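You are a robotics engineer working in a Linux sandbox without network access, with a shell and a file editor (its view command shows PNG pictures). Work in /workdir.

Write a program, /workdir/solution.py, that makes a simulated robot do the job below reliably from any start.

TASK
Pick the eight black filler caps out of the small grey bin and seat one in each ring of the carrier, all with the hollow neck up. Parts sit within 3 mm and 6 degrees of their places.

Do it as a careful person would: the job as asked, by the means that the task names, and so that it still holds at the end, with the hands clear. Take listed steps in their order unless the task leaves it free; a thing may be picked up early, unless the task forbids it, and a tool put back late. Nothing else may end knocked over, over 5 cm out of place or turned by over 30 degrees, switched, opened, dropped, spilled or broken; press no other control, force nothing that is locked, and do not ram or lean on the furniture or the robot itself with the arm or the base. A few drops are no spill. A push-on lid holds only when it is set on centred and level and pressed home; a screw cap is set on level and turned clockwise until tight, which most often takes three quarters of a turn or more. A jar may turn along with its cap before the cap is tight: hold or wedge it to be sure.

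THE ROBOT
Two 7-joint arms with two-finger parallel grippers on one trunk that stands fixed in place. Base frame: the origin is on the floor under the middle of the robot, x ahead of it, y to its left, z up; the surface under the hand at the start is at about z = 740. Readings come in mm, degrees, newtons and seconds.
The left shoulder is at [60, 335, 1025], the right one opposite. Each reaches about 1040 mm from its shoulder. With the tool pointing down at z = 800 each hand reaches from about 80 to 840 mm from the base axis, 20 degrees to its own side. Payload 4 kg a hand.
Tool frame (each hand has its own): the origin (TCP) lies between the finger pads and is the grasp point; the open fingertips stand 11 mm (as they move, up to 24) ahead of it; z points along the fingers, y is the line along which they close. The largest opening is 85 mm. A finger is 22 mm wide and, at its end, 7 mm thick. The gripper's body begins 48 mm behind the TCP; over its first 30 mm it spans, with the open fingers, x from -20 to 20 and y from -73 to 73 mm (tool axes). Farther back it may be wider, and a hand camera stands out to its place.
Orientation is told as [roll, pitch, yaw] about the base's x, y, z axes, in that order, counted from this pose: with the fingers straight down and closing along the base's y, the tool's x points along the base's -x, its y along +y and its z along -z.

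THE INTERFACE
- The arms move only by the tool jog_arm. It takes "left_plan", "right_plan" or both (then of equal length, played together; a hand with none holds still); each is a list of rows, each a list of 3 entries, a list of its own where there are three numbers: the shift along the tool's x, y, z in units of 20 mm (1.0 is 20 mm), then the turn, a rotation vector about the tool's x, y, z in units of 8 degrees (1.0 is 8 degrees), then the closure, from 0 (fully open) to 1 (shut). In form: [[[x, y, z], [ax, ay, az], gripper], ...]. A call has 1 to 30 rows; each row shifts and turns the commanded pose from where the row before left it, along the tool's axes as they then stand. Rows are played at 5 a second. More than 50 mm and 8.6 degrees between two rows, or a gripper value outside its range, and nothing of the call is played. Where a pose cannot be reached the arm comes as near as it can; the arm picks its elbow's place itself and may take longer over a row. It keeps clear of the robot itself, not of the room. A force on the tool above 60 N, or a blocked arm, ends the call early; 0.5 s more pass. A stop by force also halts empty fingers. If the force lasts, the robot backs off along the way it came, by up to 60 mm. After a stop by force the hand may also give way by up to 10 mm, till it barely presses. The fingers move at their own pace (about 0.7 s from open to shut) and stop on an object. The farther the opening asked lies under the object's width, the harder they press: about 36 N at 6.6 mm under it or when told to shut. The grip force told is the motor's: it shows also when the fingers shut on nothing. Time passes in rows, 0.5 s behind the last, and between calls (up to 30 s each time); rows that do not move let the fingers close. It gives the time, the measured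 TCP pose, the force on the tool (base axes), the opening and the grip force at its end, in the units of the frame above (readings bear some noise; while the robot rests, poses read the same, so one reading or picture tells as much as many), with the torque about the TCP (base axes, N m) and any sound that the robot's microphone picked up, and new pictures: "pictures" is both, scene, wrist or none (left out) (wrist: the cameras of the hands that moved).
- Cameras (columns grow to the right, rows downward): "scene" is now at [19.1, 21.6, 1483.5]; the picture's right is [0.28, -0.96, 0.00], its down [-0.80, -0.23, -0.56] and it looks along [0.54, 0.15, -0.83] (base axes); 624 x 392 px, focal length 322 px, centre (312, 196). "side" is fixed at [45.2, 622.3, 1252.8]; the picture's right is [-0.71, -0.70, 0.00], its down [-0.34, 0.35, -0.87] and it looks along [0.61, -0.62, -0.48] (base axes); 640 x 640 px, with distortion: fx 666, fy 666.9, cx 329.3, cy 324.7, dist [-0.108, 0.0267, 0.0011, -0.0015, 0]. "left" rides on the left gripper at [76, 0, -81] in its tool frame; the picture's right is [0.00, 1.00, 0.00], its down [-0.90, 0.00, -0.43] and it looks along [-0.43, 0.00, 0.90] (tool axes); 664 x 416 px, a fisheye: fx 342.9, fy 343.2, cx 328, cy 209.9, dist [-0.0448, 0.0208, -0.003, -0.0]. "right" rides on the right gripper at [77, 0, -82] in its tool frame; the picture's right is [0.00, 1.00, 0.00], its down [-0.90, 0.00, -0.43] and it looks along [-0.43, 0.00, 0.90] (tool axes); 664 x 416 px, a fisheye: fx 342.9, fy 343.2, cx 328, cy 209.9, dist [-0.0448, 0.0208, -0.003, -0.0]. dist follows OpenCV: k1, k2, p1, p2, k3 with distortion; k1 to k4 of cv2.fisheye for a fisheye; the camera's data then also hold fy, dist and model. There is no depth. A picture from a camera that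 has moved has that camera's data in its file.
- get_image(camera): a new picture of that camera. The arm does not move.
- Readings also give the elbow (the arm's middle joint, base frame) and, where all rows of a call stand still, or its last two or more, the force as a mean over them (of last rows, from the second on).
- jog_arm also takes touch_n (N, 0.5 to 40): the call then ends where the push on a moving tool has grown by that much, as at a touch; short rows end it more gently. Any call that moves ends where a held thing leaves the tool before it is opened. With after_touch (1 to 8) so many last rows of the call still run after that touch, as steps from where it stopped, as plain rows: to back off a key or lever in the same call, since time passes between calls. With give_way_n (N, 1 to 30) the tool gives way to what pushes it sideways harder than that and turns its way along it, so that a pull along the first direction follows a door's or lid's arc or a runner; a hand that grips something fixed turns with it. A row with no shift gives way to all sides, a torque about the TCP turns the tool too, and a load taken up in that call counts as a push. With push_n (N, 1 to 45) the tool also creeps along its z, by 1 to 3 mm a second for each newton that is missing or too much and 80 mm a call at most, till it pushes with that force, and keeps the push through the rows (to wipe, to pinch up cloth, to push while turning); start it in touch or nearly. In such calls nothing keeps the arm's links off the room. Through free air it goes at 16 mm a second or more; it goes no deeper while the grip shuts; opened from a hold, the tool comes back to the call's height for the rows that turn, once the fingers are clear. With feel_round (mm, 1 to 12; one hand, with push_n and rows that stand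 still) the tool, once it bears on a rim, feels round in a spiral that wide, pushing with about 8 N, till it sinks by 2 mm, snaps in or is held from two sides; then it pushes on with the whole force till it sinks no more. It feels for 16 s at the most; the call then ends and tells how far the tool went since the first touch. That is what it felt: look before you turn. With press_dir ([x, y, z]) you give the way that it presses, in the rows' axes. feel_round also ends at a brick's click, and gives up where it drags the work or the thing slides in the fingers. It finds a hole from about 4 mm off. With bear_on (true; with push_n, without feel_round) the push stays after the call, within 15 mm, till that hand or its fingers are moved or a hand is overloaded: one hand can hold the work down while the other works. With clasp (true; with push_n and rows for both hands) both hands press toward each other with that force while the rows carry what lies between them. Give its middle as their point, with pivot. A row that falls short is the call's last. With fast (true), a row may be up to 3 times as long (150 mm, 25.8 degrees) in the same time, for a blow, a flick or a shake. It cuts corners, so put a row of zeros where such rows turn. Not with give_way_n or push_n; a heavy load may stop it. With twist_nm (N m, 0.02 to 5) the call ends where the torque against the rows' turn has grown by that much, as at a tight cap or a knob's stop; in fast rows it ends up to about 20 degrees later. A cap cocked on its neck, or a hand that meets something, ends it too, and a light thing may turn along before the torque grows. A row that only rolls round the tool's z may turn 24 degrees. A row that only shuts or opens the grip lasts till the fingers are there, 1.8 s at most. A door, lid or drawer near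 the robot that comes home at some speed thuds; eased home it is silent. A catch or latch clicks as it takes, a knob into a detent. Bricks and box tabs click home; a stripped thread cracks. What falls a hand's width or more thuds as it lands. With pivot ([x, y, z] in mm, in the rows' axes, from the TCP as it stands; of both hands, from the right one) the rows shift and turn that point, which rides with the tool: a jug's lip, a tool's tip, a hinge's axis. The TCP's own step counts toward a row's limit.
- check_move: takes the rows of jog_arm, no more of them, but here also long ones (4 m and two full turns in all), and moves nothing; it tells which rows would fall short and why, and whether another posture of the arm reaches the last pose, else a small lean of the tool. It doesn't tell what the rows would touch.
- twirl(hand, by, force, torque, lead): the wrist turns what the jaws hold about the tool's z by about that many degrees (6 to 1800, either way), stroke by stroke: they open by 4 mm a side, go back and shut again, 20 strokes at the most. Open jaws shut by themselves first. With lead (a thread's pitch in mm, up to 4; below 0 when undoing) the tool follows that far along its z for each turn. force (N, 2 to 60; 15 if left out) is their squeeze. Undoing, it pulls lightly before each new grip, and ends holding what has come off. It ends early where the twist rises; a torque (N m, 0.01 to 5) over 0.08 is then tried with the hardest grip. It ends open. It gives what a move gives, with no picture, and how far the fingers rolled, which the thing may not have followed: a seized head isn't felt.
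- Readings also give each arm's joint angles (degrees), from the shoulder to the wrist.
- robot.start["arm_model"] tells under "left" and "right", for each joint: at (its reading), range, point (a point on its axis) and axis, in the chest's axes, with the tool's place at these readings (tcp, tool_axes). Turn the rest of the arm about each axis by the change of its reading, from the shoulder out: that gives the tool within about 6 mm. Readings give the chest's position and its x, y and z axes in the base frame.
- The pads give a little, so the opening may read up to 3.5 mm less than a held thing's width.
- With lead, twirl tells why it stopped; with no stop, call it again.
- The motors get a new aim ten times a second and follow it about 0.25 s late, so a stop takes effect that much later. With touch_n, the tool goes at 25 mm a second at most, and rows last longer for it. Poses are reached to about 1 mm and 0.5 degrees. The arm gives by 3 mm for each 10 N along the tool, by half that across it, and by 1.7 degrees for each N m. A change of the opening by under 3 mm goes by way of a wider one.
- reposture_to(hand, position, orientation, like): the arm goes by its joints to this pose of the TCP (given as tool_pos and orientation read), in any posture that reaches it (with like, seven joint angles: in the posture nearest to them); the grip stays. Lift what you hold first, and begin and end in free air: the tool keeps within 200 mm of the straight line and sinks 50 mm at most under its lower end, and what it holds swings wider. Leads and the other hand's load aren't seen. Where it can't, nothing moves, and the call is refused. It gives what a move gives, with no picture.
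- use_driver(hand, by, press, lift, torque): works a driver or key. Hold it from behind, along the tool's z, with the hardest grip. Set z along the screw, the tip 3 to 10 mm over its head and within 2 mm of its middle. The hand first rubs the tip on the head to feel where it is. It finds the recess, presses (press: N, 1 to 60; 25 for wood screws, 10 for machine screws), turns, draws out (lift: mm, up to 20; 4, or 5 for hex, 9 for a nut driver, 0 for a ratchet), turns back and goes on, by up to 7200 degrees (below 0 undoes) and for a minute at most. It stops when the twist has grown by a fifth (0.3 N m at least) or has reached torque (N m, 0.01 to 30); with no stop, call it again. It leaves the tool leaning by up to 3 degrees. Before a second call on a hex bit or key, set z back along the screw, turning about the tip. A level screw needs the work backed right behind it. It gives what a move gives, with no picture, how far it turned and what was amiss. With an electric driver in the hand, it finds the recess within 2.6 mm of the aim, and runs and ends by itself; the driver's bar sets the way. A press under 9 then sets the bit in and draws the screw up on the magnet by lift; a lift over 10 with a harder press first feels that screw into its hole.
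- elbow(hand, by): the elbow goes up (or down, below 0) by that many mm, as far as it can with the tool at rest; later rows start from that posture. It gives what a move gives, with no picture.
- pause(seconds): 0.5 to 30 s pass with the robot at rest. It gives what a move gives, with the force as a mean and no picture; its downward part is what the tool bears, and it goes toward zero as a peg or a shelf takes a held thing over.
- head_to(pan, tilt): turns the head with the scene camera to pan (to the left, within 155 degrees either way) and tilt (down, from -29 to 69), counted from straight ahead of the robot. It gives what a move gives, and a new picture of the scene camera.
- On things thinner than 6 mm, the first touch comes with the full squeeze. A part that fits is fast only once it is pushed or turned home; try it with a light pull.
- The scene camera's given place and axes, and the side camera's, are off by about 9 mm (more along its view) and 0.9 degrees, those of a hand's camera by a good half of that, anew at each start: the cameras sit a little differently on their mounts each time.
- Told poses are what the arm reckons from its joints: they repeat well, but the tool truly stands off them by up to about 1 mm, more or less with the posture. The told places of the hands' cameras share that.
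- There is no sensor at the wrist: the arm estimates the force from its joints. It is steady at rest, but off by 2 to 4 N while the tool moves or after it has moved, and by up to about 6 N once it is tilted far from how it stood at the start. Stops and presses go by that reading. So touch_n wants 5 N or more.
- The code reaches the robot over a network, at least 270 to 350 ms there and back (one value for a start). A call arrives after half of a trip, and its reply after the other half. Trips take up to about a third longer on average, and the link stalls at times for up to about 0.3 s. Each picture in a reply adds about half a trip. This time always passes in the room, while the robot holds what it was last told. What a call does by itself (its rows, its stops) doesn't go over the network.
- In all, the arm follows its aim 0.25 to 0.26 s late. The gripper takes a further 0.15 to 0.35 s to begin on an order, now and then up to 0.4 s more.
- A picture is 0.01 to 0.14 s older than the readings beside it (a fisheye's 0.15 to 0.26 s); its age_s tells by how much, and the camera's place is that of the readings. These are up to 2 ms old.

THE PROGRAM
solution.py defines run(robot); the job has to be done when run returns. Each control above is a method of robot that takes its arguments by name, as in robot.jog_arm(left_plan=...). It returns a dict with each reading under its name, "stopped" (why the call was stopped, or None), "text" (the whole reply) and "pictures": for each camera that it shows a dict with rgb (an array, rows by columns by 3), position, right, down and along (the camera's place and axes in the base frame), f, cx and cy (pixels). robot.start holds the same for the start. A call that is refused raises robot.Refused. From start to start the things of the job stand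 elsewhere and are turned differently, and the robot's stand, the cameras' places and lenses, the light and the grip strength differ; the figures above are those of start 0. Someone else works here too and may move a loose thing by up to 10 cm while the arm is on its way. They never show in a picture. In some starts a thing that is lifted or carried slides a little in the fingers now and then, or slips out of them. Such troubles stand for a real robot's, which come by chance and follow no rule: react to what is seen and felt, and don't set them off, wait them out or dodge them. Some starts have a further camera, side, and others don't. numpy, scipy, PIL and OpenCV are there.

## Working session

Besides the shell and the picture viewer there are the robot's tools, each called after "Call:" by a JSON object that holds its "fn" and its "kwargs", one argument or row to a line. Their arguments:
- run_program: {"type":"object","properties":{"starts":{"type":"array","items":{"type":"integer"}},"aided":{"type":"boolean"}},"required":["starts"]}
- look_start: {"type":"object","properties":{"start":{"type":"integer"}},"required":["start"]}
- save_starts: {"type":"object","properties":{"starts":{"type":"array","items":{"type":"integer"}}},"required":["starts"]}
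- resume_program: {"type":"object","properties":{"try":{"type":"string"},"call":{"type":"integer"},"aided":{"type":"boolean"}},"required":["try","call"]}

Start 0 reads:
t: 0.0
left_tool_pos: [418.4, 190.6, 1098.1]
left_orientation: [0.0, 0.0, 0.0]
left_force: [0.0, 0.0, 0.0]
left_moment: [0.0, 0.0, 0.0]
left_gripper_width: 85.1
left_finger_force: 0.1
left_joint angles: [-0.2, 11.6, -26.7, 85.2, 5.2, 84.4, 153.4]
left_elbow: [142.2, 335.9, 1438.0]
right_tool_pos: [426.1, -171.1, 1084.5]
right_orientation: [0.0, 0.0, 0.1]
right_force: [0.0, 0.0, 0.0]
right_moment: [0.0, 0.0, 0.0]
right_gripper_width: 85.1
right_finger_force: 0.1
right_joint angles: [-10.3, 17.0, -45.7, 84.6, 12.1, 83.4, 144.6]
right_elbow: [175.9, -358.1, 1428.0]
chest position: [-0.0, -0.0, 1024.8]
chest axes: [[1.0, 0.0004, 0.0], [-0.0004, 1.0, 0.0], [0.0, 0.0, 1.0]]
head pan, tilt: [16.0, 56.0]
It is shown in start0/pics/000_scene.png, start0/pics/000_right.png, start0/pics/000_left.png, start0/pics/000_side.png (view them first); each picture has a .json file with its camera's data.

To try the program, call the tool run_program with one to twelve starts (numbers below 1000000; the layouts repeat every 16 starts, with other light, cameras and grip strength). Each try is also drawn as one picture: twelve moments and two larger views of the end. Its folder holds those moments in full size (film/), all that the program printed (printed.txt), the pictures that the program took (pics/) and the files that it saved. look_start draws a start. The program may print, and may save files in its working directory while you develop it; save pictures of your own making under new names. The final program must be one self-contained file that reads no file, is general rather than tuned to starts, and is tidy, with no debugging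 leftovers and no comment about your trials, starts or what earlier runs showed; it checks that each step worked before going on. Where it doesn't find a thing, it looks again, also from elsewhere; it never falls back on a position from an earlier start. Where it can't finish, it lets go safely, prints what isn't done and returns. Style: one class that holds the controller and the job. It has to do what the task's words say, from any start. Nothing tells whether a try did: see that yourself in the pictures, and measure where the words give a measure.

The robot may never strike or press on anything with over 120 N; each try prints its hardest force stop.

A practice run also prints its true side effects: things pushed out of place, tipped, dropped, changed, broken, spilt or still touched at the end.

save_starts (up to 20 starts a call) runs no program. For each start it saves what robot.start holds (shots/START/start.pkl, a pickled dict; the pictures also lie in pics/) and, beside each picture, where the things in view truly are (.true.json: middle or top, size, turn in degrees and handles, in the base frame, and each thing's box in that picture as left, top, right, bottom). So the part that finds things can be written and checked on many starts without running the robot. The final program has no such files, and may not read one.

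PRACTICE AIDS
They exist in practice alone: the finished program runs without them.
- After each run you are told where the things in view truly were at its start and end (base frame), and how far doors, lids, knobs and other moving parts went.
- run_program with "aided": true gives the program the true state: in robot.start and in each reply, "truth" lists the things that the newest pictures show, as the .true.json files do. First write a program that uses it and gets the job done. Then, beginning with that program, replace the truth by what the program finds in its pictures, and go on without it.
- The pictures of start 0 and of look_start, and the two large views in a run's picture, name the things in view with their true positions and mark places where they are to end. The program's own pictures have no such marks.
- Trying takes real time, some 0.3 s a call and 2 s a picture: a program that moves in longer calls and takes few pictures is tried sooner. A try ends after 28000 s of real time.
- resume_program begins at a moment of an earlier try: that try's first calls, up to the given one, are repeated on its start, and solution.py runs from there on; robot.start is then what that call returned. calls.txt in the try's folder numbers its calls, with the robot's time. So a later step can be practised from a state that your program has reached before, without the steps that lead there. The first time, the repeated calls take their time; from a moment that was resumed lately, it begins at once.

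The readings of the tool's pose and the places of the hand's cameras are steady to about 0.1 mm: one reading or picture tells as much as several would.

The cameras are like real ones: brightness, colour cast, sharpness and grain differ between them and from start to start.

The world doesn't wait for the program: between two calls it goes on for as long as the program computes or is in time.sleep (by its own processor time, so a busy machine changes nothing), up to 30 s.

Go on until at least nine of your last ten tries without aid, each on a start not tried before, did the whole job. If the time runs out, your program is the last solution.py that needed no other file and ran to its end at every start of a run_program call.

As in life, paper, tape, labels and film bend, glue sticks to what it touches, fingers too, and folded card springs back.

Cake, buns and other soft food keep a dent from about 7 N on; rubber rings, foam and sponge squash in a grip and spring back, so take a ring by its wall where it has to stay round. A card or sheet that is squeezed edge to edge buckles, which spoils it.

```bash
cd /workdir; ls -laR . | head -50; cat start0/pics/*.json; nproc; free -g; python3 -V
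```

```text
.:
total 16
drwxr-xr-x  4 agent agent 4096 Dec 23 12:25 .
drwxr-xr-x 22 root  root  4096 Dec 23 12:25 ..
drwxr-xr-x  2 agent agent 4096 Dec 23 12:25 pics
drwxr-xr-x  3 agent agent 4096 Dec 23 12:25 start0

./pics:
total 8
drwxr-xr-x 2 agent agent 4096 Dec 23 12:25 .
drwxr-xr-x 4 agent agent 4096 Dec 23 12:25 ..

./start0:
total 12
drwxr-xr-x 3 agent agent 4096 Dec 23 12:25 .
drwxr-xr-x 4 agent agent 4096 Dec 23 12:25 ..
drwxr-xr-x 2 agent agent 4096 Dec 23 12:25 pics

./start0/pics:
total 1636
drwxr-xr-x 2 agent agent   4096 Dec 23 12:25 .
drwxr-xr-x 3 agent agent   4096 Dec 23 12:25 ..
-rw-r--r-- 1 agent agent    267 Jan  1  1970 000_left.json
-rw-r--r-- 1 agent agent 337894 Jan  1  1970 000_left.png
-rw-r--r-- 1 agent agent    267 Jan  1  1970 000_right.json
-rw-r--r-- 1 agent agent 365690 Jan  1  1970 000_right.png
-rw-r--r-- 1 agent agent    192 Jan  1  1970 000_scene.json
-rw-r--r-- 1 agent agent 348314 Jan  1  1970 000_scene.png
-rw-r--r-- 1 agent agent    274 Jan  1  1970 000_side.json
-rw-r--r-- 1 agent agent 589116 Jan  1  1970 000_side.png
{"position": [341.2, 191.6, 1178.2], "right": [-0.001, 1.0, -0.0001], "down": [0.9031, 0.0009, 0.4295], "along": [0.4295, 0.0004, -0.9031], "f": 342.9, "cx": 328.0, "cy": 209.9, "fy": 343.2, "dist": [-0.0448, 0.0208, -0.003, -0.0], "model": "fisheye", "age_s": 0.244}{"position": [349.5, -172.3, 1166.3], "right": [-0.0028, 1.0, 0.0008], "down": [0.9029, 0.0022, 0.4298], "along": [0.4298, 0.0019, -0.9029], "f": 342.9, "cx": 328.0, "cy": 209.9, "fy": 343.2, "dist": [-0.0448, 0.0208, -0.003, -0.0], "model": "fisheye", "age_s": 0.21}{"position": [19.1, 21.6, 1483.5], "right": [0.2766, -0.961, 0.0], "down": [-0.7968, -0.2293, -0.559], "along": [0.5372, 0.1546, -0.8292], "f": 322.4, "cx": 312.0, "cy": 196.0, "age_s": 0.044}{"position":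 [45.2, 622.3, 1252.8], "right": [-0.7137, -0.7004, 0.0], "down": [-0.3397, 0.3461, -0.8745], "along": [0.6125, -0.6242, -0.4849], "f": 666.0, "cx": 329.3, "cy": 324.7, "fy": 666.9, "dist": [-0.108, 0.0267, 0.0011, -0.0015, 0], "model": "radial", "age_s": 0.109}2
               total        used        free      shared  buff/cache   available
Mem:               3           0           3           0           0           3
Swap:              0           0           0
Python 3.13.15
```

View /workdir/start0/pics/000_scene.png

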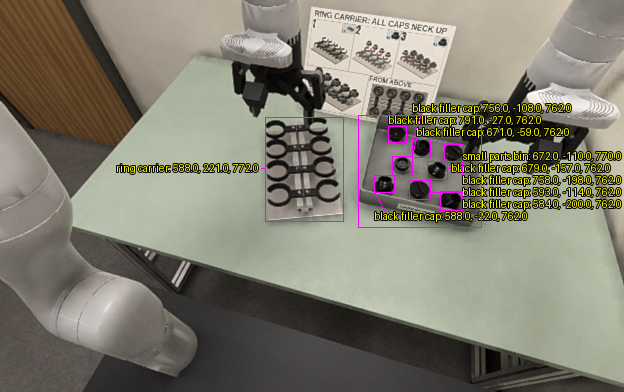

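View /workdir/start0/pics/000_right.png

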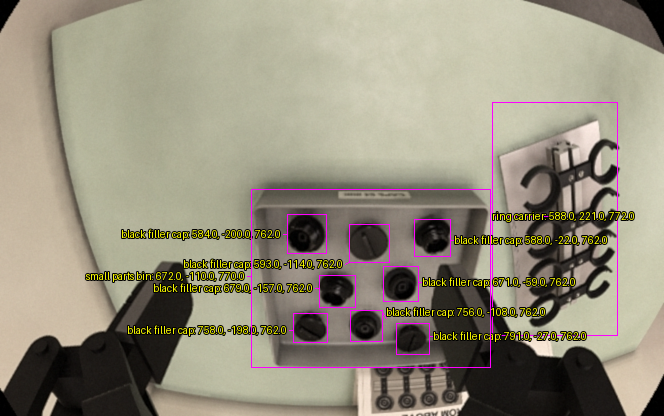

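View /workdir/start0/pics/000_left.png

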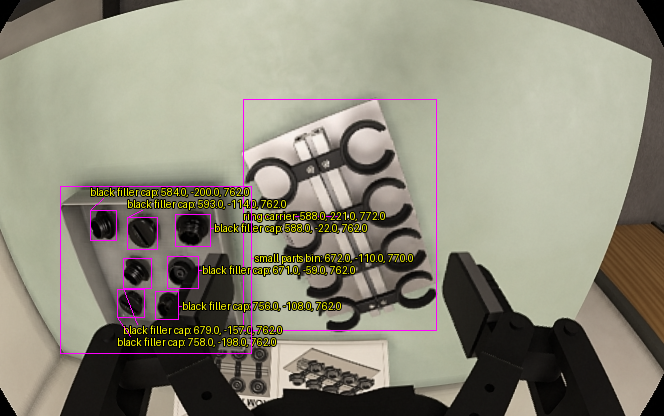

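View /workdir/start0/pics/000_side.png

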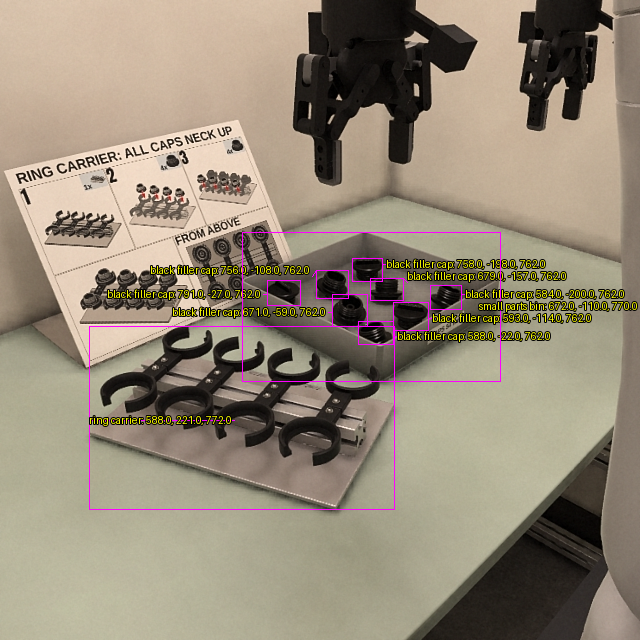

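Call:
{"fn": "save_starts", "kwargs": {
  "starts": [0,1,2,3,4,5,6,7,8,9,10,11,12,13,14,15]
}}

```text
shots/0: start.pkl, pics/000_scene.true.json, pics/000_right.true.json, pics/000_left.true.json, pics/000_side.true.json
shots/1: start.pkl, pics/000_scene.true.json, pics/000_right.true.json, pics/000_left.true.json, pics/000_side.true.json
shots/2: start.pkl, pics/000_scene.true.json, pics/000_right.true.json, pics/000_left.true.json, pics/000_side.true.json
shots/3: start.pkl, pics/000_scene.true.json, pics/000_right.true.json, pics/000_left.true.json, pics/000_side.true.json
shots/4: start.pkl, pics/000_scene.true.json, pics/000_right.true.json, pics/000_left.true.json, pics/000_side.true.json
shots/5: start.pkl, pics/000_scene.true.json, pics/000_right.true.json, pics/000_left.true.json, pics/000_side.true.json
shots/6: start.pkl, pics/000_scene.true.json, pics/000_right.true.json, pics/000_left.true.json, pics/000_side.true.json
shots/7: start.pkl, pics/000_scene.true.json, pics/000_right.true.json, pics/000_left.true.json, pics/000_side.true.json
shots/8: start.pkl, pics/000_scene.true.json, pics/000_right.true.json, pics/000_left.true.json, pics/000_side.true.json
shots/9: start.pkl, pics/000_scene.true.json, pics/000_right.true.json, pics/000_left.true.json, pics/000_side.true.json
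shots/10: start.pkl, pics/000_scene.true.json, pics/000_right.true.json, pics/000_left.true.json, pics/000_side.true.json
shots/11: start.pkl, pics/000_scene.true.json, pics/000_right.true.json, pics/000_left.true.json, pics/000_side.true.json
shots/12: start.pkl, pics/000_scene.true.json, pics/000_right.true.json, pics/000_left.true.json, pics/000_side.true.json
shots/13: start.pkl, pics/000_scene.true.json, pics/000_right.true.json, pics/000_left.true.json, pics/000_side.true.json
shots/14: start.pkl, pics/000_scene.true.json, pics/000_right.true.json, pics/000_left.true.json, pics/000_side.true.json
shots/15: start.pkl, pics/000_scene.true.json, pics/000_right.true.json, pics/000_left.true.json, pics/000_side.true.json
```

```bash
cd /workdir; ls shots/0 shots/0/pics; cat shots/0/pics/000_scene.true.json; echo; python3 -c "
import pickle
s=pickle.load(open('shots/0/start.pkl','rb'))
for k,v in s.items():
    if k=='pictures':
        for c,p in v.items(): print(c,{a:(b if a!='rgb' else b.shape) for a,b in p.items()})
    else: print(repr(k),':',v)
"; pip list 2>/dev/null
```

```text
shots/0:
pics
start.pkl

shots/0/pics:
000_left.json
000_left.png
000_left.true.json
000_right.json
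000_right.png
000_right.true.json
000_scene.json
000_scene.png
000_scene.true.json
000_side.json
000_side.png
000_side.true.json
{"time_s": 0.0, "things": [{"name": "ring carrier", "centre": [588.0, 221.0, 772.0], "size": [330.0, 200.0, 64.0], "yaw": 22.0, "tilt": 0, "foot_top_z": [740.0, 804.0], "box": [265, 117, 343, 221]}, {"name": "black filler cap", "centre": [588.0, -22.0, 762.0], "size": [54.0, 54.0, 35.0], "yaw": -70.0, "tilt": 162, "foot_top_z": [737.0, 787.0], "box": [374, 175, 394, 192]}, {"name": "black filler cap", "centre": [593.0, -114.0, 762.0], "size": [54.0, 54.0, 35.0], "yaw": 25.0, "tilt": 0, "foot_top_z": [745.0, 780.0], "box": [409, 180, 430, 199]}, {"name": "black filler cap", "centre": [584.0, -200.0, 762.0], "size": [54.0, 54.0, 35.0], "yaw": 160.0, "tilt": 162, "foot_top_z": [737.0, 787.0], "box": [440, 191, 462, 210]}, {"name": "black filler cap", "centre": [671.0, -59.0, 762.0], "size": [54.0, 54.0, 35.0], "yaw": 70.0, "tilt": 162, "foot_top_z": [737.0, 787.0], "box": [392, 156, 412, 175]}, {"name": "black filler cap", "centre": [679.0, -157.0, 762.0], "size": [54.0, 54.0, 35.0], "yaw": -140.0, "tilt": 162, "foot_top_z": [737.0, 787.0], "box": [427, 161, 447, 179]}, {"name": "black filler cap", "centre": [791.0, -27.0, 762.0], "size": [54.0, 54.0, 35.0], "yaw": 174.0, "tilt": 0, "foot_top_z": [745.0, 780.0], "box": [388, 126, 406, 142]}, {"name": "black filler cap", "centre": [756.0, -108.0, 762.0], "size": [54.0, 54.0, 35.0], "yaw": 115.0, "tilt": 162, "foot_top_z": [737.0, 787.0], "box": [412, 139, 430, 157]}, {"name": "black filler cap", "centre": [758.0, -198.0, 762.0], "size": [54.0, 54.0, 35.0], "yaw": 50.0, "tilt": 0, "foot_top_z": [745.0, 780.0], "box": [444, 144, 463, 161]}, {"name": "small parts bin", "centre": [672.0, -110.0, 770.0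], "size": [300.0, 300.0, 60.0], "yaw": -90.0, "tilt": 0, "foot_top_z": [740.0, 800.0], "box": [358, 115, 481, 227]}]}
'stopped' : None
'text' : t: 0.0
left_tool_pos: [418.4, 190.6, 1098.1]
left_orientation: [0.0, 0.0, 0.0]
left_force: [0.0, 0.0, 0.0]
left_moment: [0.0, 0.0, 0.0]
left_gripper_width: 85.1
left_finger_force: 0.1
left_joint angles: [-0.2, 11.6, -26.7, 85.2, 5.2, 84.4, 153.4]
left_elbow: [142.2, 335.9, 1438.0]
right_tool_pos: [426.1, -171.1, 1084.5]
right_orientation: [0.0, 0.0, 0.1]
right_force: [0.0, 0.0, 0.0]
right_moment: [0.0, 0.0, 0.0]
right_gripper_width: 85.1
right_finger_force: 0.1
right_joint angles: [-10.3, 17.0, -45.7, 84.6, 12.1, 83.4, 144.6]
right_elbow: [175.9, -358.1, 1428.0]
chest position: [-0.0, -0.0, 1024.8]
chest axes: [[1.0, 0.0004, 0.0], [-0.0004, 1.0, 0.0], [0.0, 0.0, 1.0]]
head pan, tilt: [16.0, 56.0]
't' : 0.0
'left_tool_pos' : [418.4, 190.6, 1098.1]
'left_orientation' : [0.0, 0.0, 0.0]
'left_force' : [0.0, 0.0, 0.0]
'left_moment' : [0.0, 0.0, 0.0]
'left_gripper_width' : 85.1
'left_finger_force' : 0.1
'left_joint angles' : [-0.2, 11.6, -26.7, 85.2, 5.2, 84.4, 153.4]
'left_elbow' : [142.2, 335.9, 1438.0]
'right_tool_pos' : [426.1, -171.1, 1084.5]
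'right_orientation' : [0.0, 0.0, 0.1]
'right_force' : [0.0, 0.0, 0.0]
'right_moment' : [0.0, 0.0, 0.0]
'right_gripper_width' : 85.1
'right_finger_force' : 0.1
'right_joint angles' : [-10.3, 17.0, -45.7, 84.6, 12.1, 83.4, 144.6]
'right_elbow' : [175.9, -358.1, 1428.0]
'chest position' : [-0.0, -0.0, 1024.8]
'chest axes' : [[1.0, 0.0004, 0.0], [-0.0004, 1.0, 0.0], [0.0, 0.0, 1.0]]
'head pan, tilt' : [16.0, 56.0]
scene {'position': array([  19.1,   21.6, 1483.5]), 'right': array([ 0.2766, -0.961 ,  0.    ]), 'down': array([-0.7968, -0.2293, -0.559 ]), 'along': array([ 0.5372,  0.1546, -0.8292]), 'f': 322.4, 'cx': 312.0, 'cy': 196.0, 'age_s': 0.044, 'rgb': (392, 624, 3)}
right {'position': array([ 349.5, -172.3, 1166.3]), 'right': array([-2.8e-03,  1.0e+00,  8.0e-04]), 'down': array([0.9029, 0.0022, 0.4298]), 'along': array([ 0.4298,  0.0019, -0.9029]), 'f': 342.9, 'cx': 328.0, 'cy': 209.9, 'fy': 343.2, 'dist': array([-0.0448,  0.0208, -0.003 , -0.    ]), 'model': 'fisheye', 'age_s': 0.21, 'rgb': (416, 664, 3)}
left {'position': array([ 341.2,  191.6, 1178.2]), 'right': array([-1.e-03,  1.e+00, -1.e-04]), 'down': array([9.031e-01, 9.000e-04, 4.295e-01]), 'along': array([ 4.295e-01,  4.000e-04, -9.031e-01]), 'f': 342.9, 'cx': 328.0, 'cy': 209.9, 'fy': 343.2, 'dist': array([-0.0448,  0.0208, -0.003 , -0.    ]), 'model': 'fisheye', 'age_s': 0.244, 'rgb': (416, 664, 3)}
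side {'position': array([  45.2,  622.3, 1252.8]), 'right': array([-0.7137, -0.7004,  0.    ]), 'down': array([-0.3397,  0.3461, -0.8745]), 'along': array([ 0.6125, -0.6242, -0.4849]), 'f': 666.0, 'cx': 329.3, 'cy': 324.7, 'fy': 666.9, 'dist': array([-0.108 ,  0.0267,  0.0011, -0.0015,  0.    ]), 'model': 'radial', 'age_s': 0.109, 'rgb': (640, 640, 3)}
'arm_model' : {'left': {'at': [-0.17, 11.59, -26.69, 85.24, 5.19, 84.43, 153.43], 'range': [[-175.0, 175.0], [-126.0, 126.0], [-175.0, 175.0], [2.0, 145.0], [-175.0, 175.0], [-117.0, 117.0], [-175.0, 175.0]], 'point': [[60.0, 330.0, -128.4], [60.0, 335.4, 0.0], [102.2, 341.9, 206.1], [141.7, 336.3, 412.8], [324.4, 237.8, 393.0], [418.7, 190.5, 382.7], [418.5, 190.4, 215.2]], 'axis': [[0.0, 0.0, -1.0], [-0.0029, 1.0, 0.0], [0.2009, 0.0006, 0.9796], [0.4375, 0.8947, -0.0902], [0.8901, -0.4451, -0.0976], [0.4472, 0.8944, -0.0002], [-0.0006, 0.0001, -1.0]], 'slides': [False, False, False, False, False, False, False], 'tcp': [418.4, 190.4, 73.2], 'tool_axes': [[-1.0, 0.0, 0.0006], [0.0, 1.0, 0.0001], [-0.0006, 0.0001, -1.0]]}, 'right': {'at': [-10.33, 17.04, -45.73, 84.63, 12.15, 83.43, 144.59], 'range': [[-175.0, 175.0], [-126.0, 126.0], [-175.0, 175.0], [2.0, 145.0], [-175.0, 175.0], [-117.0, 117.0], [-175.0, 175.0]], 'point': [[60.0, -330.0, -128.4], [59.0, -335.3, 0.0], [118.6, -352.6, 201.1], [175.7, -358.5, 403.6], [340.8, -233.0, 381.2], [426.3, -171.8, 369.1], [426.2, -171.5, 201.6]], 'axis': [[0.0, 0.0, 1.0], [0.1793, 0.9838, 0.0], [-0.2883, 0.0526, -0.9561], [-0.5483, 0.8095, 0.2099], [-0.8086, -0.5772, 0.1142], [-0.5809, 0.8139, 0.0008], [0.0003, -0.0008, 1.0]], 'slides': [False, False, False, False, False, False, False], 'tcp': [426.1, -171.4, 59.6], 'tool_axes': [[-1.0, -0.0019, 0.0003], [-0.0019, 1.0, 0.0008], [-0.0003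, 0.0008, -1.0]]}}
```

```bash
cd /workdir; python3 -c "
import json,pickle
for s in range(16):
    st=pickle.load(open(f'shots/{s}/start.pkl','rb'))
    print('---',s,st['left_tool_pos'],st['right_tool_pos'],st['left_orientation'],st['head pan, tilt'],list(st['pictures']), st['chest position'])
    th={}
    for c in st['pictures']:
        for t in json.load(open(f'shots/{s}/pics/000_{c}.true.json'))['things']:
            th[(t['name'],tuple(t['centre']))]=t
    for t in th.values():
        print('  ',t['name'][:10],t['centre'],t['size'],t['yaw'],t['tilt'],t['foot_top_z'],[k for k in t if k not in ('name','centre','size','yaw','tilt','foot_top_z','box')])
"; python3 -c "
import cv2,scipy,numpy,PIL;print(cv2.__version__,scipy.__version__,numpy.__version__)
import matplotlib"; python3 -c "import mujoco"; which gcc g++
```

```text
--- 0 [418.4, 190.6, 1098.1] [426.1, -171.1, 1084.5] [0.0, 0.0, 0.0] [16.0, 56.0] ['scene', 'right', 'left', 'side'] [-0.0, -0.0, 1024.8]
   ring carri [588.0, 221.0, 772.0] [330.0, 200.0, 64.0] 22.0 0 [740.0, 804.0] []
   black fill [588.0, -22.0, 762.0] [54.0, 54.0, 35.0] -70.0 162 [737.0, 787.0] []
   black fill [593.0, -114.0, 762.0] [54.0, 54.0, 35.0] 25.0 0 [745.0, 780.0] []
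   black fill [584.0, -200.0, 762.0] [54.0, 54.0, 35.0] 160.0 162 [737.0, 787.0] []
   black fill [671.0, -59.0, 762.0] [54.0, 54.0, 35.0] 70.0 162 [737.0, 787.0] []
   black fill [679.0, -157.0, 762.0] [54.0, 54.0, 35.0] -140.0 162 [737.0, 787.0] []
   black fill [791.0, -27.0, 762.0] [54.0, 54.0, 35.0] 174.0 0 [745.0, 780.0] []
   black fill [756.0, -108.0, 762.0] [54.0, 54.0, 35.0] 115.0 162 [737.0, 787.0] []
   black fill [758.0, -198.0, 762.0] [54.0, 54.0, 35.0] 50.0 0 [745.0, 780.0] []
   small part [672.0, -110.0, 770.0] [300.0, 300.0, 60.0] -90.0 0 [740.0, 800.0] []
--- 1 [516.5, 285.0, 1017.4] [443.4, -122.0, 1059.1] [-0.1, 0.1, 0.1] [4.3, 50.4] ['scene', 'right', 'left', 'side'] [0.1, 0.0, 1024.9]
   ring carri [640.0, 290.0, 772.0] [330.0, 200.0, 64.0] 177.0 0 [740.0, 804.0] []
   black fill [588.0, -22.0, 762.0] [54.0, 54.0, 35.0] -70.0 162 [737.0, 787.0] []
   black fill [486.0, 123.0, 757.0] [54.0, 54.0, 35.0] -96.0 0 [740.0, 775.0] []
   black fill [584.0, -200.0, 762.0] [54.0, 54.0, 35.0] 160.0 162 [737.0, 787.0] []
   black fill [671.0, -59.0, 762.0] [54.0, 54.0, 35.0] 70.0 162 [737.0, 787.0] []
   black fill [679.0, -157.0, 762.0] [54.0, 54.0, 35.0] -140.0 162 [737.0, 787.0] []
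   black fill [773.0, 117.0, 757.0] [54.0, 54.0, 35.0] -37.0 0 [740.0, 775.0] []
   black fill [756.0, -108.0, 762.0] [54.0, 54.0, 35.0] 115.0 162 [737.0, 787.0] []
   black fill [769.0, -307.0, 757.0] [54.0, 54.0, 35.0] -67.0 0 [740.0, 775.0] []
   small part [672.0, -110.0, 770.0] [300.0, 300.0, 60.0] -90.0 0 [740.0, 800.0] []
--- 2 [512.4, 277.7, 1005.9] [440.8, -130.4, 1080.5] [-0.1, -0.1, 0.1] [7.9, 51.6] ['scene', 'right', 'left', 'side'] [-0.1, 0.0, 1024.8]
   ring carri [612.0, 370.0, 772.0] [330.0, 200.0, 64.0] -111.0 0 [740.0, 804.0] []
   black fill [538.0, 28.0, 762.0] [54.0, 54.0, 35.0] -70.0 162 [737.0, 787.0] []
   black fill [842.0, -144.0, 757.0] [54.0, 54.0, 35.0] -149.0 0 [740.0, 775.0] []
   black fill [534.0, -150.0, 762.0] [54.0, 54.0, 35.0] 160.0 162 [737.0, 787.0] []
   black fill [621.0, -10.0, 762.0] [54.0, 54.0, 35.0] 70.0 162 [737.0, 787.0] []
   black fill [628.0, -108.0, 762.0] [54.0, 54.0, 35.0] -140.0 162 [737.0, 787.0] []
   black fill [710.0, 29.0, 762.0] [54.0, 54.0, 35.0] -20.0 0 [745.0, 780.0] []
   black fill [706.0, -58.0, 762.0] [54.0, 54.0, 35.0] 115.0 162 [737.0, 787.0] []
   black fill [481.0, -257.0, 757.0] [54.0, 54.0, 35.0] 126.0 0 [740.0, 775.0] []
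   small part [622.0, -60.0, 770.0] [300.0, 300.0, 60.0] -90.0 0 [740.0, 800.0] []
   leaflet [892.0, 150.0, 873.0] [420.0, 193.0, 265.0] -91.0 0 [740.0, 1005.0] []
--- 3 [421.9, 183.4, 1065.6] [510.8, -185.7, 1018.5] [0.0, 0.0, 0.0] [11.8, 55.9] ['scene', 'right', 'left', 'side'] [-0.0, 0.1, 1024.7]
   ring carri [587.0, 321.0, 772.0] [330.0, 200.0, 64.0] 72.0 0 [740.0, 804.0] []
   black fill [538.0, -72.0, 762.0] [54.0, 54.0, 35.0] -70.0 162 [737.0, 787.0] []
   black fill [543.0, -164.0, 762.0] [54.0, 54.0, 35.0] 25.0 0 [745.0, 780.0] []
   black fill [534.0, -250.0, 762.0] [54.0, 54.0, 35.0] 160.0 162 [737.0, 787.0] []
   black fill [621.0, -110.0, 762.0] [54.0, 54.0, 35.0] 70.0 162 [737.0, 787.0] []
   black fill [628.0, -208.0, 762.0] [54.0, 54.0, 35.0] -140.0 162 [737.0, 787.0] []
   black fill [578.0, 65.0, 757.0] [54.0, 54.0, 35.0] 140.0 0 [740.0, 775.0] []
   black fill [706.0, -158.0, 762.0] [54.0, 54.0, 35.0] 115.0 162 [737.0, 787.0] []
   black fill [382.0, -269.0, 757.0] [54.0, 54.0, 35.0] -117.0 0 [740.0, 775.0] []
   small part [622.0, -160.0, 770.0] [300.0, 300.0, 60.0] -90.0 0 [740.0, 800.0] []
--- 4 [496.1, 221.4, 1058.3] [428.5, -166.5, 1069.3] [0.0, 0.0, 0.0] [0.7, 52.9] ['scene', 'right', 'left', 'side'] [-0.0, 0.1, 1024.7]
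   ring carri [585.0, 224.0, 772.0] [330.0, 200.0, 64.0] 163.0 0 [740.0, 804.0] []
   black fill [588.0, -22.0, 762.0] [54.0, 54.0, 35.0] -70.0 162 [737.0, 787.0] []
   black fill [565.0, -309.0, 757.0] [54.0, 54.0, 35.0] 102.0 0 [740.0, 775.0] []
   black fill [584.0, -200.0, 762.0] [54.0, 54.0, 35.0] 160.0 162 [737.0, 787.0] []
   black fill [671.0, -60.0, 762.0] [54.0, 54.0, 35.0] 70.0 162 [737.0, 787.0] []
   black fill [678.0, -158.0, 762.0] [54.0, 54.0, 35.0] -140.0 162 [737.0, 787.0] []
   black fill [760.0, -21.0, 762.0] [54.0, 54.0, 35.0] -20.0 0 [745.0, 780.0] []
   black fill [756.0, -108.0, 762.0] [54.0, 54.0, 35.0] 115.0 162 [737.0, 787.0] []
   black fill [780.0, -299.0, 757.0] [54.0, 54.0, 35.0] -89.0 0 [740.0, 775.0] []
   small part [672.0, -110.0, 770.0] [300.0, 300.0, 60.0] -90.0 0 [740.0, 800.0] []
--- 5 [503.0, 204.7, 1039.6] [450.4, -304.2, 1089.3] [0.0, 0.0, 0.1] [-2.4, 57.8] ['scene', 'right', 'left', 'side'] [0.1, -0.0, 1024.8]
   ring carri [604.0, 271.0, 772.0] [330.0, 200.0, 64.0] 83.0 0 [740.0, 804.0] []
   black fill [538.0, -72.0, 762.0] [54.0, 54.0, 35.0] -70.0 162 [737.0, 787.0] []
   black fill [394.0, -197.0, 757.0] [54.0, 54.0, 35.0] 0.0 0 [740.0, 775.0] []
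   black fill [534.0, -250.0, 762.0] [54.0, 54.0, 35.0] 160.0 162 [737.0, 787.0] []
   black fill [621.0, -109.0, 762.0] [54.0, 54.0, 35.0] 70.0 162 [737.0, 787.0] []
   black fill [629.0, -207.0, 762.0] [54.0, 54.0, 35.0] -140.0 162 [737.0, 787.0] []
   black fill [854.0, -268.0, 757.0] [54.0, 54.0, 35.0] -94.0 0 [740.0, 775.0] []
   black fill [706.0, -158.0, 762.0] [54.0, 54.0, 35.0] 115.0 162 [737.0, 787.0] []
   black fill [598.0, -357.0, 757.0] [54.0, 54.0, 35.0] -46.0 0 [740.0, 775.0] []
   small part [622.0, -160.0, 770.0] [300.0, 300.0, 60.0] -90.0 0 [740.0, 800.0] []
--- 6 [519.7, 158.7, 1002.2] [478.4, -257.5, 1041.2] [0.0, 0.0, 0.0] [5.6, 51.9] ['scene', 'right', 'left', 'side'] [0.0, -0.1, 1024.7]
   ring carri [593.0, 242.0, 772.0] [330.0, 200.0, 64.0] 101.0 0 [740.0, 804.0] []
   black fill [538.0, -72.0, 762.0] [54.0, 54.0, 35.0] -70.0 162 [737.0, 787.0] []
   black fill [504.0, -154.0, 762.0] [54.0, 54.0, 35.0] -7.0 0 [745.0, 780.0] []
   black fill [534.0, -250.0, 762.0] [54.0, 54.0, 35.0] 160.0 162 [737.0, 787.0] []
   black fill [621.0, -109.0, 762.0] [54.0, 54.0, 35.0] 70.0 162 [737.0, 787.0] []
   black fill [629.0, -207.0, 762.0] [54.0, 54.0, 35.0] -140.0 162 [737.0, 787.0] []
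   black fill [737.0, -47.0, 762.0] [54.0, 54.0, 35.0] 143.0 0 [745.0, 780.0] []
   black fill [706.0, -158.0, 762.0] [54.0, 54.0, 35.0] 115.0 162 [737.0, 787.0] []
   black fill [708.0, -248.0, 762.0] [54.0, 54.0, 35.0] 50.0 0 [745.0, 780.0] []
   small part [622.0, -160.0, 770.0] [300.0, 300.0, 60.0] -90.0 0 [740.0, 800.0] []
   leaflet [887.0, 50.0, 873.0] [420.0, 193.0, 265.0] -90.0 0 [740.0, 1005.0] []
--- 7 [505.0, 199.9, 1031.1] [404.8, -218.9, 1103.9] [0.0, 0.0, 0.0] [5.5, 50.0] ['scene', 'right', 'left', 'side'] [0.0, 0.0, 1024.9]
   ring carri [585.0, 264.0, 772.0] [330.0, 200.0, 64.0] -176.0 0 [740.0, 804.0] []
   black fill [588.0, -22.0, 762.0] [54.0, 54.0, 35.0] -70.0 162 [737.0, 787.0] []
   black fill [488.0, -113.0, 757.0] [54.0, 54.0, 35.0] 53.0 0 [740.0, 775.0] []
   black fill [584.0, -200.0, 762.0] [54.0, 54.0, 35.0] 160.0 162 [737.0, 787.0] []
   black fill [671.0, -60.0, 762.0] [54.0, 54.0, 35.0] 70.0 162 [737.0, 787.0] []
   black fill [679.0, -158.0, 762.0] [54.0, 54.0, 35.0] -140.0 162 [737.0, 787.0] []
   black fill [910.0, -176.0, 757.0] [54.0, 54.0, 35.0] 14.0 0 [740.0, 775.0] []
   black fill [756.0, -108.0, 762.0] [54.0, 54.0, 35.0] 115.0 162 [737.0, 787.0] []
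   black fill [758.0, -198.0, 762.0] [54.0, 54.0, 35.0] 50.0 0 [745.0, 780.0] []
   small part [672.0, -110.0, 770.0] [300.0, 300.0, 60.0] -90.0 0 [740.0, 800.0] []
--- 8 [503.0, 206.0, 1008.9] [504.7, -200.8, 1018.8] [0.0, 0.0, 0.0] [12.7, 51.8] ['scene', 'right', 'left', 'side'] [-0.2, 0.0, 1024.9]
   ring carri [578.0, 264.0, 772.0] [330.0, 200.0, 64.0] -17.0 0 [740.0, 804.0] []
   black fill [588.0, -72.0, 762.0] [54.0, 54.0, 35.0] -70.0 162 [737.0, 787.0] []
   black fill [570.0, -165.0, 762.0] [54.0, 54.0, 35.0] -164.0 0 [745.0, 780.0] []
   black fill [584.0, -250.0, 762.0] [54.0, 54.0, 35.0] 160.0 162 [737.0, 787.0] []
   black fill [671.0, -109.0, 762.0] [54.0, 54.0, 35.0] 70.0 162 [737.0, 787.0] []
   black fill [679.0, -207.0, 762.0] [54.0, 54.0, 35.0] -140.0 162 [737.0, 787.0] []
   black fill [760.0, -71.0, 762.0] [54.0, 54.0, 35.0] -20.0 0 [745.0, 780.0] []
   black fill [756.0, -158.0, 762.0] [54.0, 54.0, 35.0] 115.0 162 [737.0, 787.0] []
   black fill [758.0, -248.0, 762.0] [54.0, 54.0, 35.0] 50.0 0 [745.0, 780.0] []
   small part [672.0, -160.0, 770.0] [300.0, 300.0, 60.0] -90.0 0 [740.0, 800.0] []
--- 9 [447.1, 107.2, 1073.7] [472.8, -411.8, 1040.9] [0.0, 0.0, 0.1] [-6.1, 51.0] ['scene', 'right', 'left', 'side'] [0.0, -0.2, 1024.8]
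   ring carri [585.0, 92.0, 772.0] [330.0, 200.0, 64.0] 12.0 0 [740.0, 804.0] []
   black fill [538.0, -172.0, 762.0] [54.0, 54.0, 35.0] -70.0 162 [737.0, 787.0] []
   black fill [517.0, -450.0, 757.0] [54.0, 54.0, 35.0] 85.0 0 [740.0, 775.0] []
   black fill [534.0, -350.0, 762.0] [54.0, 54.0, 35.0] 160.0 162 [737.0, 787.0] []
   black fill [621.0, -209.0, 762.0] [54.0, 54.0, 35.0] 70.0 162 [737.0, 787.0] []
   black fill [629.0, -307.0, 762.0] [54.0, 54.0, 35.0] -140.0 162 [737.0, 787.0] []
   black fill [710.0, -171.0, 762.0] [54.0, 54.0, 35.0] -20.0 0 [745.0, 780.0] []
   black fill [706.0, -258.0, 762.0] [54.0, 54.0, 35.0] 115.0 162 [737.0, 787.0] []
   black fill [872.0, -345.0, 757.0] [54.0, 54.0, 35.0] -80.0 0 [740.0, 775.0] []
   small part [622.0, -260.0, 770.0] [300.0, 300.0, 60.0] -90.0 0 [740.0, 800.0] []
--- 10 [493.7, 226.8, 1050.6] [523.7, -144.2, 1021.6] [0.0, 0.0, 0.0] [22.1, 57.1] ['scene', 'right', 'left', 'side'] [0.2, 0.2, 1024.9]
   ring carri [551.0, 261.0, 772.0] [330.0, 200.0, 64.0] -28.0 0 [740.0, 804.0] []
   black fill [538.0, -22.0, 762.0] [54.0, 54.0, 35.0] -70.0 162 [737.0, 787.0] []
   black fill [407.0, -36.0, 757.0] [54.0, 54.0, 35.0] 163.0 0 [740.0, 775.0] []
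   black fill [534.0, -199.0, 762.0] [54.0, 54.0, 35.0] 160.0 162 [737.0, 787.0] []
   black fill [621.0, -59.0, 762.0] [54.0, 54.0, 35.0] 70.0 162 [737.0, 787.0] []
   black fill [629.0, -157.0, 762.0] [54.0, 54.0, 35.0] -140.0 162 [737.0, 787.0] []
   black fill [710.0, -21.0, 762.0] [54.0, 54.0, 35.0] -20.0 0 [745.0, 780.0] []
   black fill [706.0, -108.0, 762.0] [54.0, 54.0, 35.0] 115.0 162 [737.0, 787.0] []
   black fill [619.0, -295.0, 757.0] [54.0, 54.0, 35.0] 94.0 0 [740.0, 775.0] []
   small part [622.0, -110.0, 770.0] [300.0, 300.0, 60.0] -90.0 0 [740.0, 800.0] []
--- 11 [418.4, 191.8, 1089.4] [504.4, -202.2, 1024.2] [-0.1, -0.1, 0.0] [7.2, 52.2] ['scene', 'right', 'left', 'side'] [-0.0, 0.0, 1024.9]
   ring carri [563.0, 235.0, 772.0] [330.0, 200.0, 64.0] 64.0 0 [740.0, 804.0] []
   black fill [538.0, -72.0, 762.0] [54.0, 54.0, 35.0] -70.0 162 [737.0, 787.0] []
   black fill [543.0, -164.0, 762.0] [54.0, 54.0, 35.0] 25.0 0 [745.0, 780.0] []
   black fill [534.0, -250.0, 762.0] [54.0, 54.0, 35.0] 160.0 162 [737.0, 787.0] []
   black fill [621.0, -110.0, 762.0] [54.0, 54.0, 35.0] 70.0 162 [737.0, 787.0] []
   black fill [628.0, -208.0, 762.0] [54.0, 54.0, 35.0] -140.0 162 [737.0, 787.0] []
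   black fill [710.0, -71.0, 762.0] [54.0, 54.0, 35.0] -20.0 0 [745.0, 780.0] []
   black fill [706.0, -158.0, 762.0] [54.0, 54.0, 35.0] 115.0 162 [737.0, 787.0] []
   black fill [878.0, -227.0, 757.0] [54.0, 54.0, 35.0] -69.0 0 [740.0, 775.0] []
   small part [622.0, -160.0, 770.0] [300.0, 300.0, 60.0] -90.0 0 [740.0, 800.0] []
--- 12 [448.9, 102.0, 1084.0] [440.2, -318.6, 1064.1] [0.0, -0.1, 0.1] [-2.3, 54.6] ['scene', 'right', 'left', 'side'] [0.0, -0.1, 1024.8]
   ring carri [543.0, 95.0, 772.0] [330.0, 200.0, 64.0] 14.0 0 [740.0, 804.0] []
   black fill [538.0, -172.0, 762.0] [54.0, 54.0, 35.0] -70.0 162 [737.0, 787.0] []
   black fill [401.0, -220.0, 757.0] [54.0, 54.0, 35.0] 109.0 0 [740.0, 775.0] []
   black fill [534.0, -350.0, 762.0] [54.0, 54.0, 35.0] 160.0 162 [737.0, 787.0] []
   black fill [621.0, -209.0, 762.0] [54.0, 54.0, 35.0] 70.0 162 [737.0, 787.0] []
   black fill [629.0, -307.0, 762.0] [54.0, 54.0, 35.0] -140.0 162 [737.0, 787.0] []
   black fill [710.0, -171.0, 762.0] [54.0, 54.0, 35.0] -20.0 0 [745.0, 780.0] []
   black fill [706.0, -258.0, 762.0] [54.0, 54.0, 35.0] 115.0 162 [737.0, 787.0] []
   black fill [740.0, -440.0, 757.0] [54.0, 54.0, 35.0] -84.0 0 [740.0, 775.0] []
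   small part [622.0, -260.0, 770.0] [300.0, 300.0, 60.0] -90.0 0 [740.0, 800.0] []
--- 13 [454.1, 298.2, 1082.7] [517.2, -167.3, 1021.4] [0.0, 0.0, 0.0] [10.7, 51.2] ['scene', 'right', 'left', 'side'] [0.1, 0.1, 1024.9]
   ring carri [633.0, 373.0, 772.0] [330.0, 200.0, 64.0] 105.0 0 [740.0, 804.0] []
   black fill [588.0, -22.0, 762.0] [54.0, 54.0, 35.0] -70.0 162 [737.0, 787.0] []
   black fill [487.0, -82.0, 757.0] [54.0, 54.0, 35.0] 22.0 0 [740.0, 775.0] []
   black fill [584.0, -200.0, 762.0] [54.0, 54.0, 35.0] 160.0 162 [737.0, 787.0] []
   black fill [671.0, -59.0, 762.0] [54.0, 54.0, 35.0] 70.0 162 [737.0, 787.0] []
   black fill [679.0, -157.0, 762.0] [54.0, 54.0, 35.0] -140.0 162 [737.0, 787.0] []
   black fill [760.0, -21.0, 762.0] [54.0, 54.0, 35.0] -20.0 0 [745.0, 780.0] []
   black fill [756.0, -108.0, 762.0] [54.0, 54.0, 35.0] 115.0 162 [737.0, 787.0] []
   black fill [758.0, -198.0, 762.0] [54.0, 54.0, 35.0] 50.0 0 [745.0, 780.0] []
   small part [672.0, -110.0, 770.0] [300.0, 300.0, 60.0] -90.0 0 [740.0, 800.0] []
--- 14 [532.2, 111.7, 1020.7] [460.6, -288.3, 1104.3] [0.0, -0.1, 0.0] [-9.3, 56.2] ['scene', 'right', 'left', 'side'] [-0.1, -0.0, 1024.9]
   ring carri [563.0, 159.0, 772.0] [330.0, 200.0, 64.0] 126.0 0 [740.0, 804.0] []
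   black fill [538.0, -172.0, 762.0] [54.0, 54.0, 35.0] -70.0 162 [737.0, 787.0] []
   black fill [543.0, -264.0, 762.0] [54.0, 54.0, 35.0] 25.0 0 [745.0, 780.0] []
   black fill [534.0, -350.0, 762.0] [54.0, 54.0, 35.0] 160.0 162 [737.0, 787.0] []
   black fill [621.0, -209.0, 762.0] [54.0, 54.0, 35.0] 70.0 162 [737.0, 787.0] []
   black fill [629.0, -307.0, 762.0] [54.0, 54.0, 35.0] -140.0 162 [737.0, 787.0] []
   black fill [710.0, -171.0, 762.0] [54.0, 54.0, 35.0] -20.0 0 [745.0, 780.0] []
   black fill [706.0, -258.0, 762.0] [54.0, 54.0, 35.0] 115.0 162 [737.0, 787.0] []
   black fill [580.0, -448.0, 757.0] [54.0, 54.0, 35.0] 178.0 0 [740.0, 775.0] []
   small part [622.0, -260.0, 770.0] [300.0, 300.0, 60.0] -90.0 0 [740.0, 800.0] []
   leaflet [898.0, 6.0, 873.0] [420.0, 193.0, 265.0] -90.0 0 [740.0, 1005.0] []
--- 15 [486.9, 240.6, 1042.3] [413.5, -201.9, 1081.3] [0.0, 0.1, 0.1] [5.7, 55.8] ['scene', 'right', 'left', 'side'] [0.1, 0.1, 1024.7]
   ring carri [563.0, 249.0, 772.0] [330.0, 200.0, 64.0] 91.0 0 [740.0, 804.0] []
   black fill [538.0, -72.0, 762.0] [54.0, 54.0, 35.0] -70.0 162 [737.0, 787.0] []
   black fill [382.0, -106.0, 757.0] [54.0, 54.0, 35.0] 118.0 0 [740.0, 775.0] []
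   black fill [534.0, -250.0, 762.0] [54.0, 54.0, 35.0] 160.0 162 [737.0, 787.0] []
   black fill [621.0, -109.0, 762.0] [54.0, 54.0, 35.0] 70.0 162 [737.0, 787.0] []
   black fill [629.0, -207.0, 762.0] [54.0, 54.0, 35.0] -140.0 162 [737.0, 787.0] []
   black fill [660.0, 25.0, 757.0] [54.0, 54.0, 35.0] -66.0 0 [740.0, 775.0] []
   black fill [706.0, -158.0, 762.0] [54.0, 54.0, 35.0] 115.0 162 [737.0, 787.0] []
   black fill [726.0, -259.0, 762.0] [54.0, 54.0, 35.0] -119.0 0 [745.0, 780.0] []
   small part [622.0, -160.0, 770.0] [300.0, 300.0, 60.0] -90.0 0 [740.0, 800.0] []
4.12.0 1.16.1 2.3.5Traceback (most recent call last):
  File "<string>", line 3, in <module>
    import matplotlib
ModuleNotFoundError: No module named 'matplotlib'
which: no gcc in (/usr/local/sbin:/usr/local/bin:/usr/sbin:/usr/bin:/sbin:/bin)
which: no g++ in (/usr/local/sbin:/usr/local/bin:/usr/sbin:/usr/bin:/sbin:/bin)
```

```bash
cd /workdir; mkdir -p v; python3 -c "
import cv2,numpy as np
ims=[cv2.imread(f'shots/{s}/pics/000_scene.png') for s in range(16)]
for k in range(2):
    cv2.imwrite(f'v/sc{k}.png',np.vstack([np.hstack(ims[k*8+i*2:k*8+i*2+2]) for i in range(4)]))
im=cv2.imread('shots/0/pics/000_side.png')
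cv2.imwrite('v/a.png',cv2.resize(im[110:520,0:510],None,fx=3,fy=3,interpolation=cv2.INTER_CUBIC))
"
```

```text
(no output)
```

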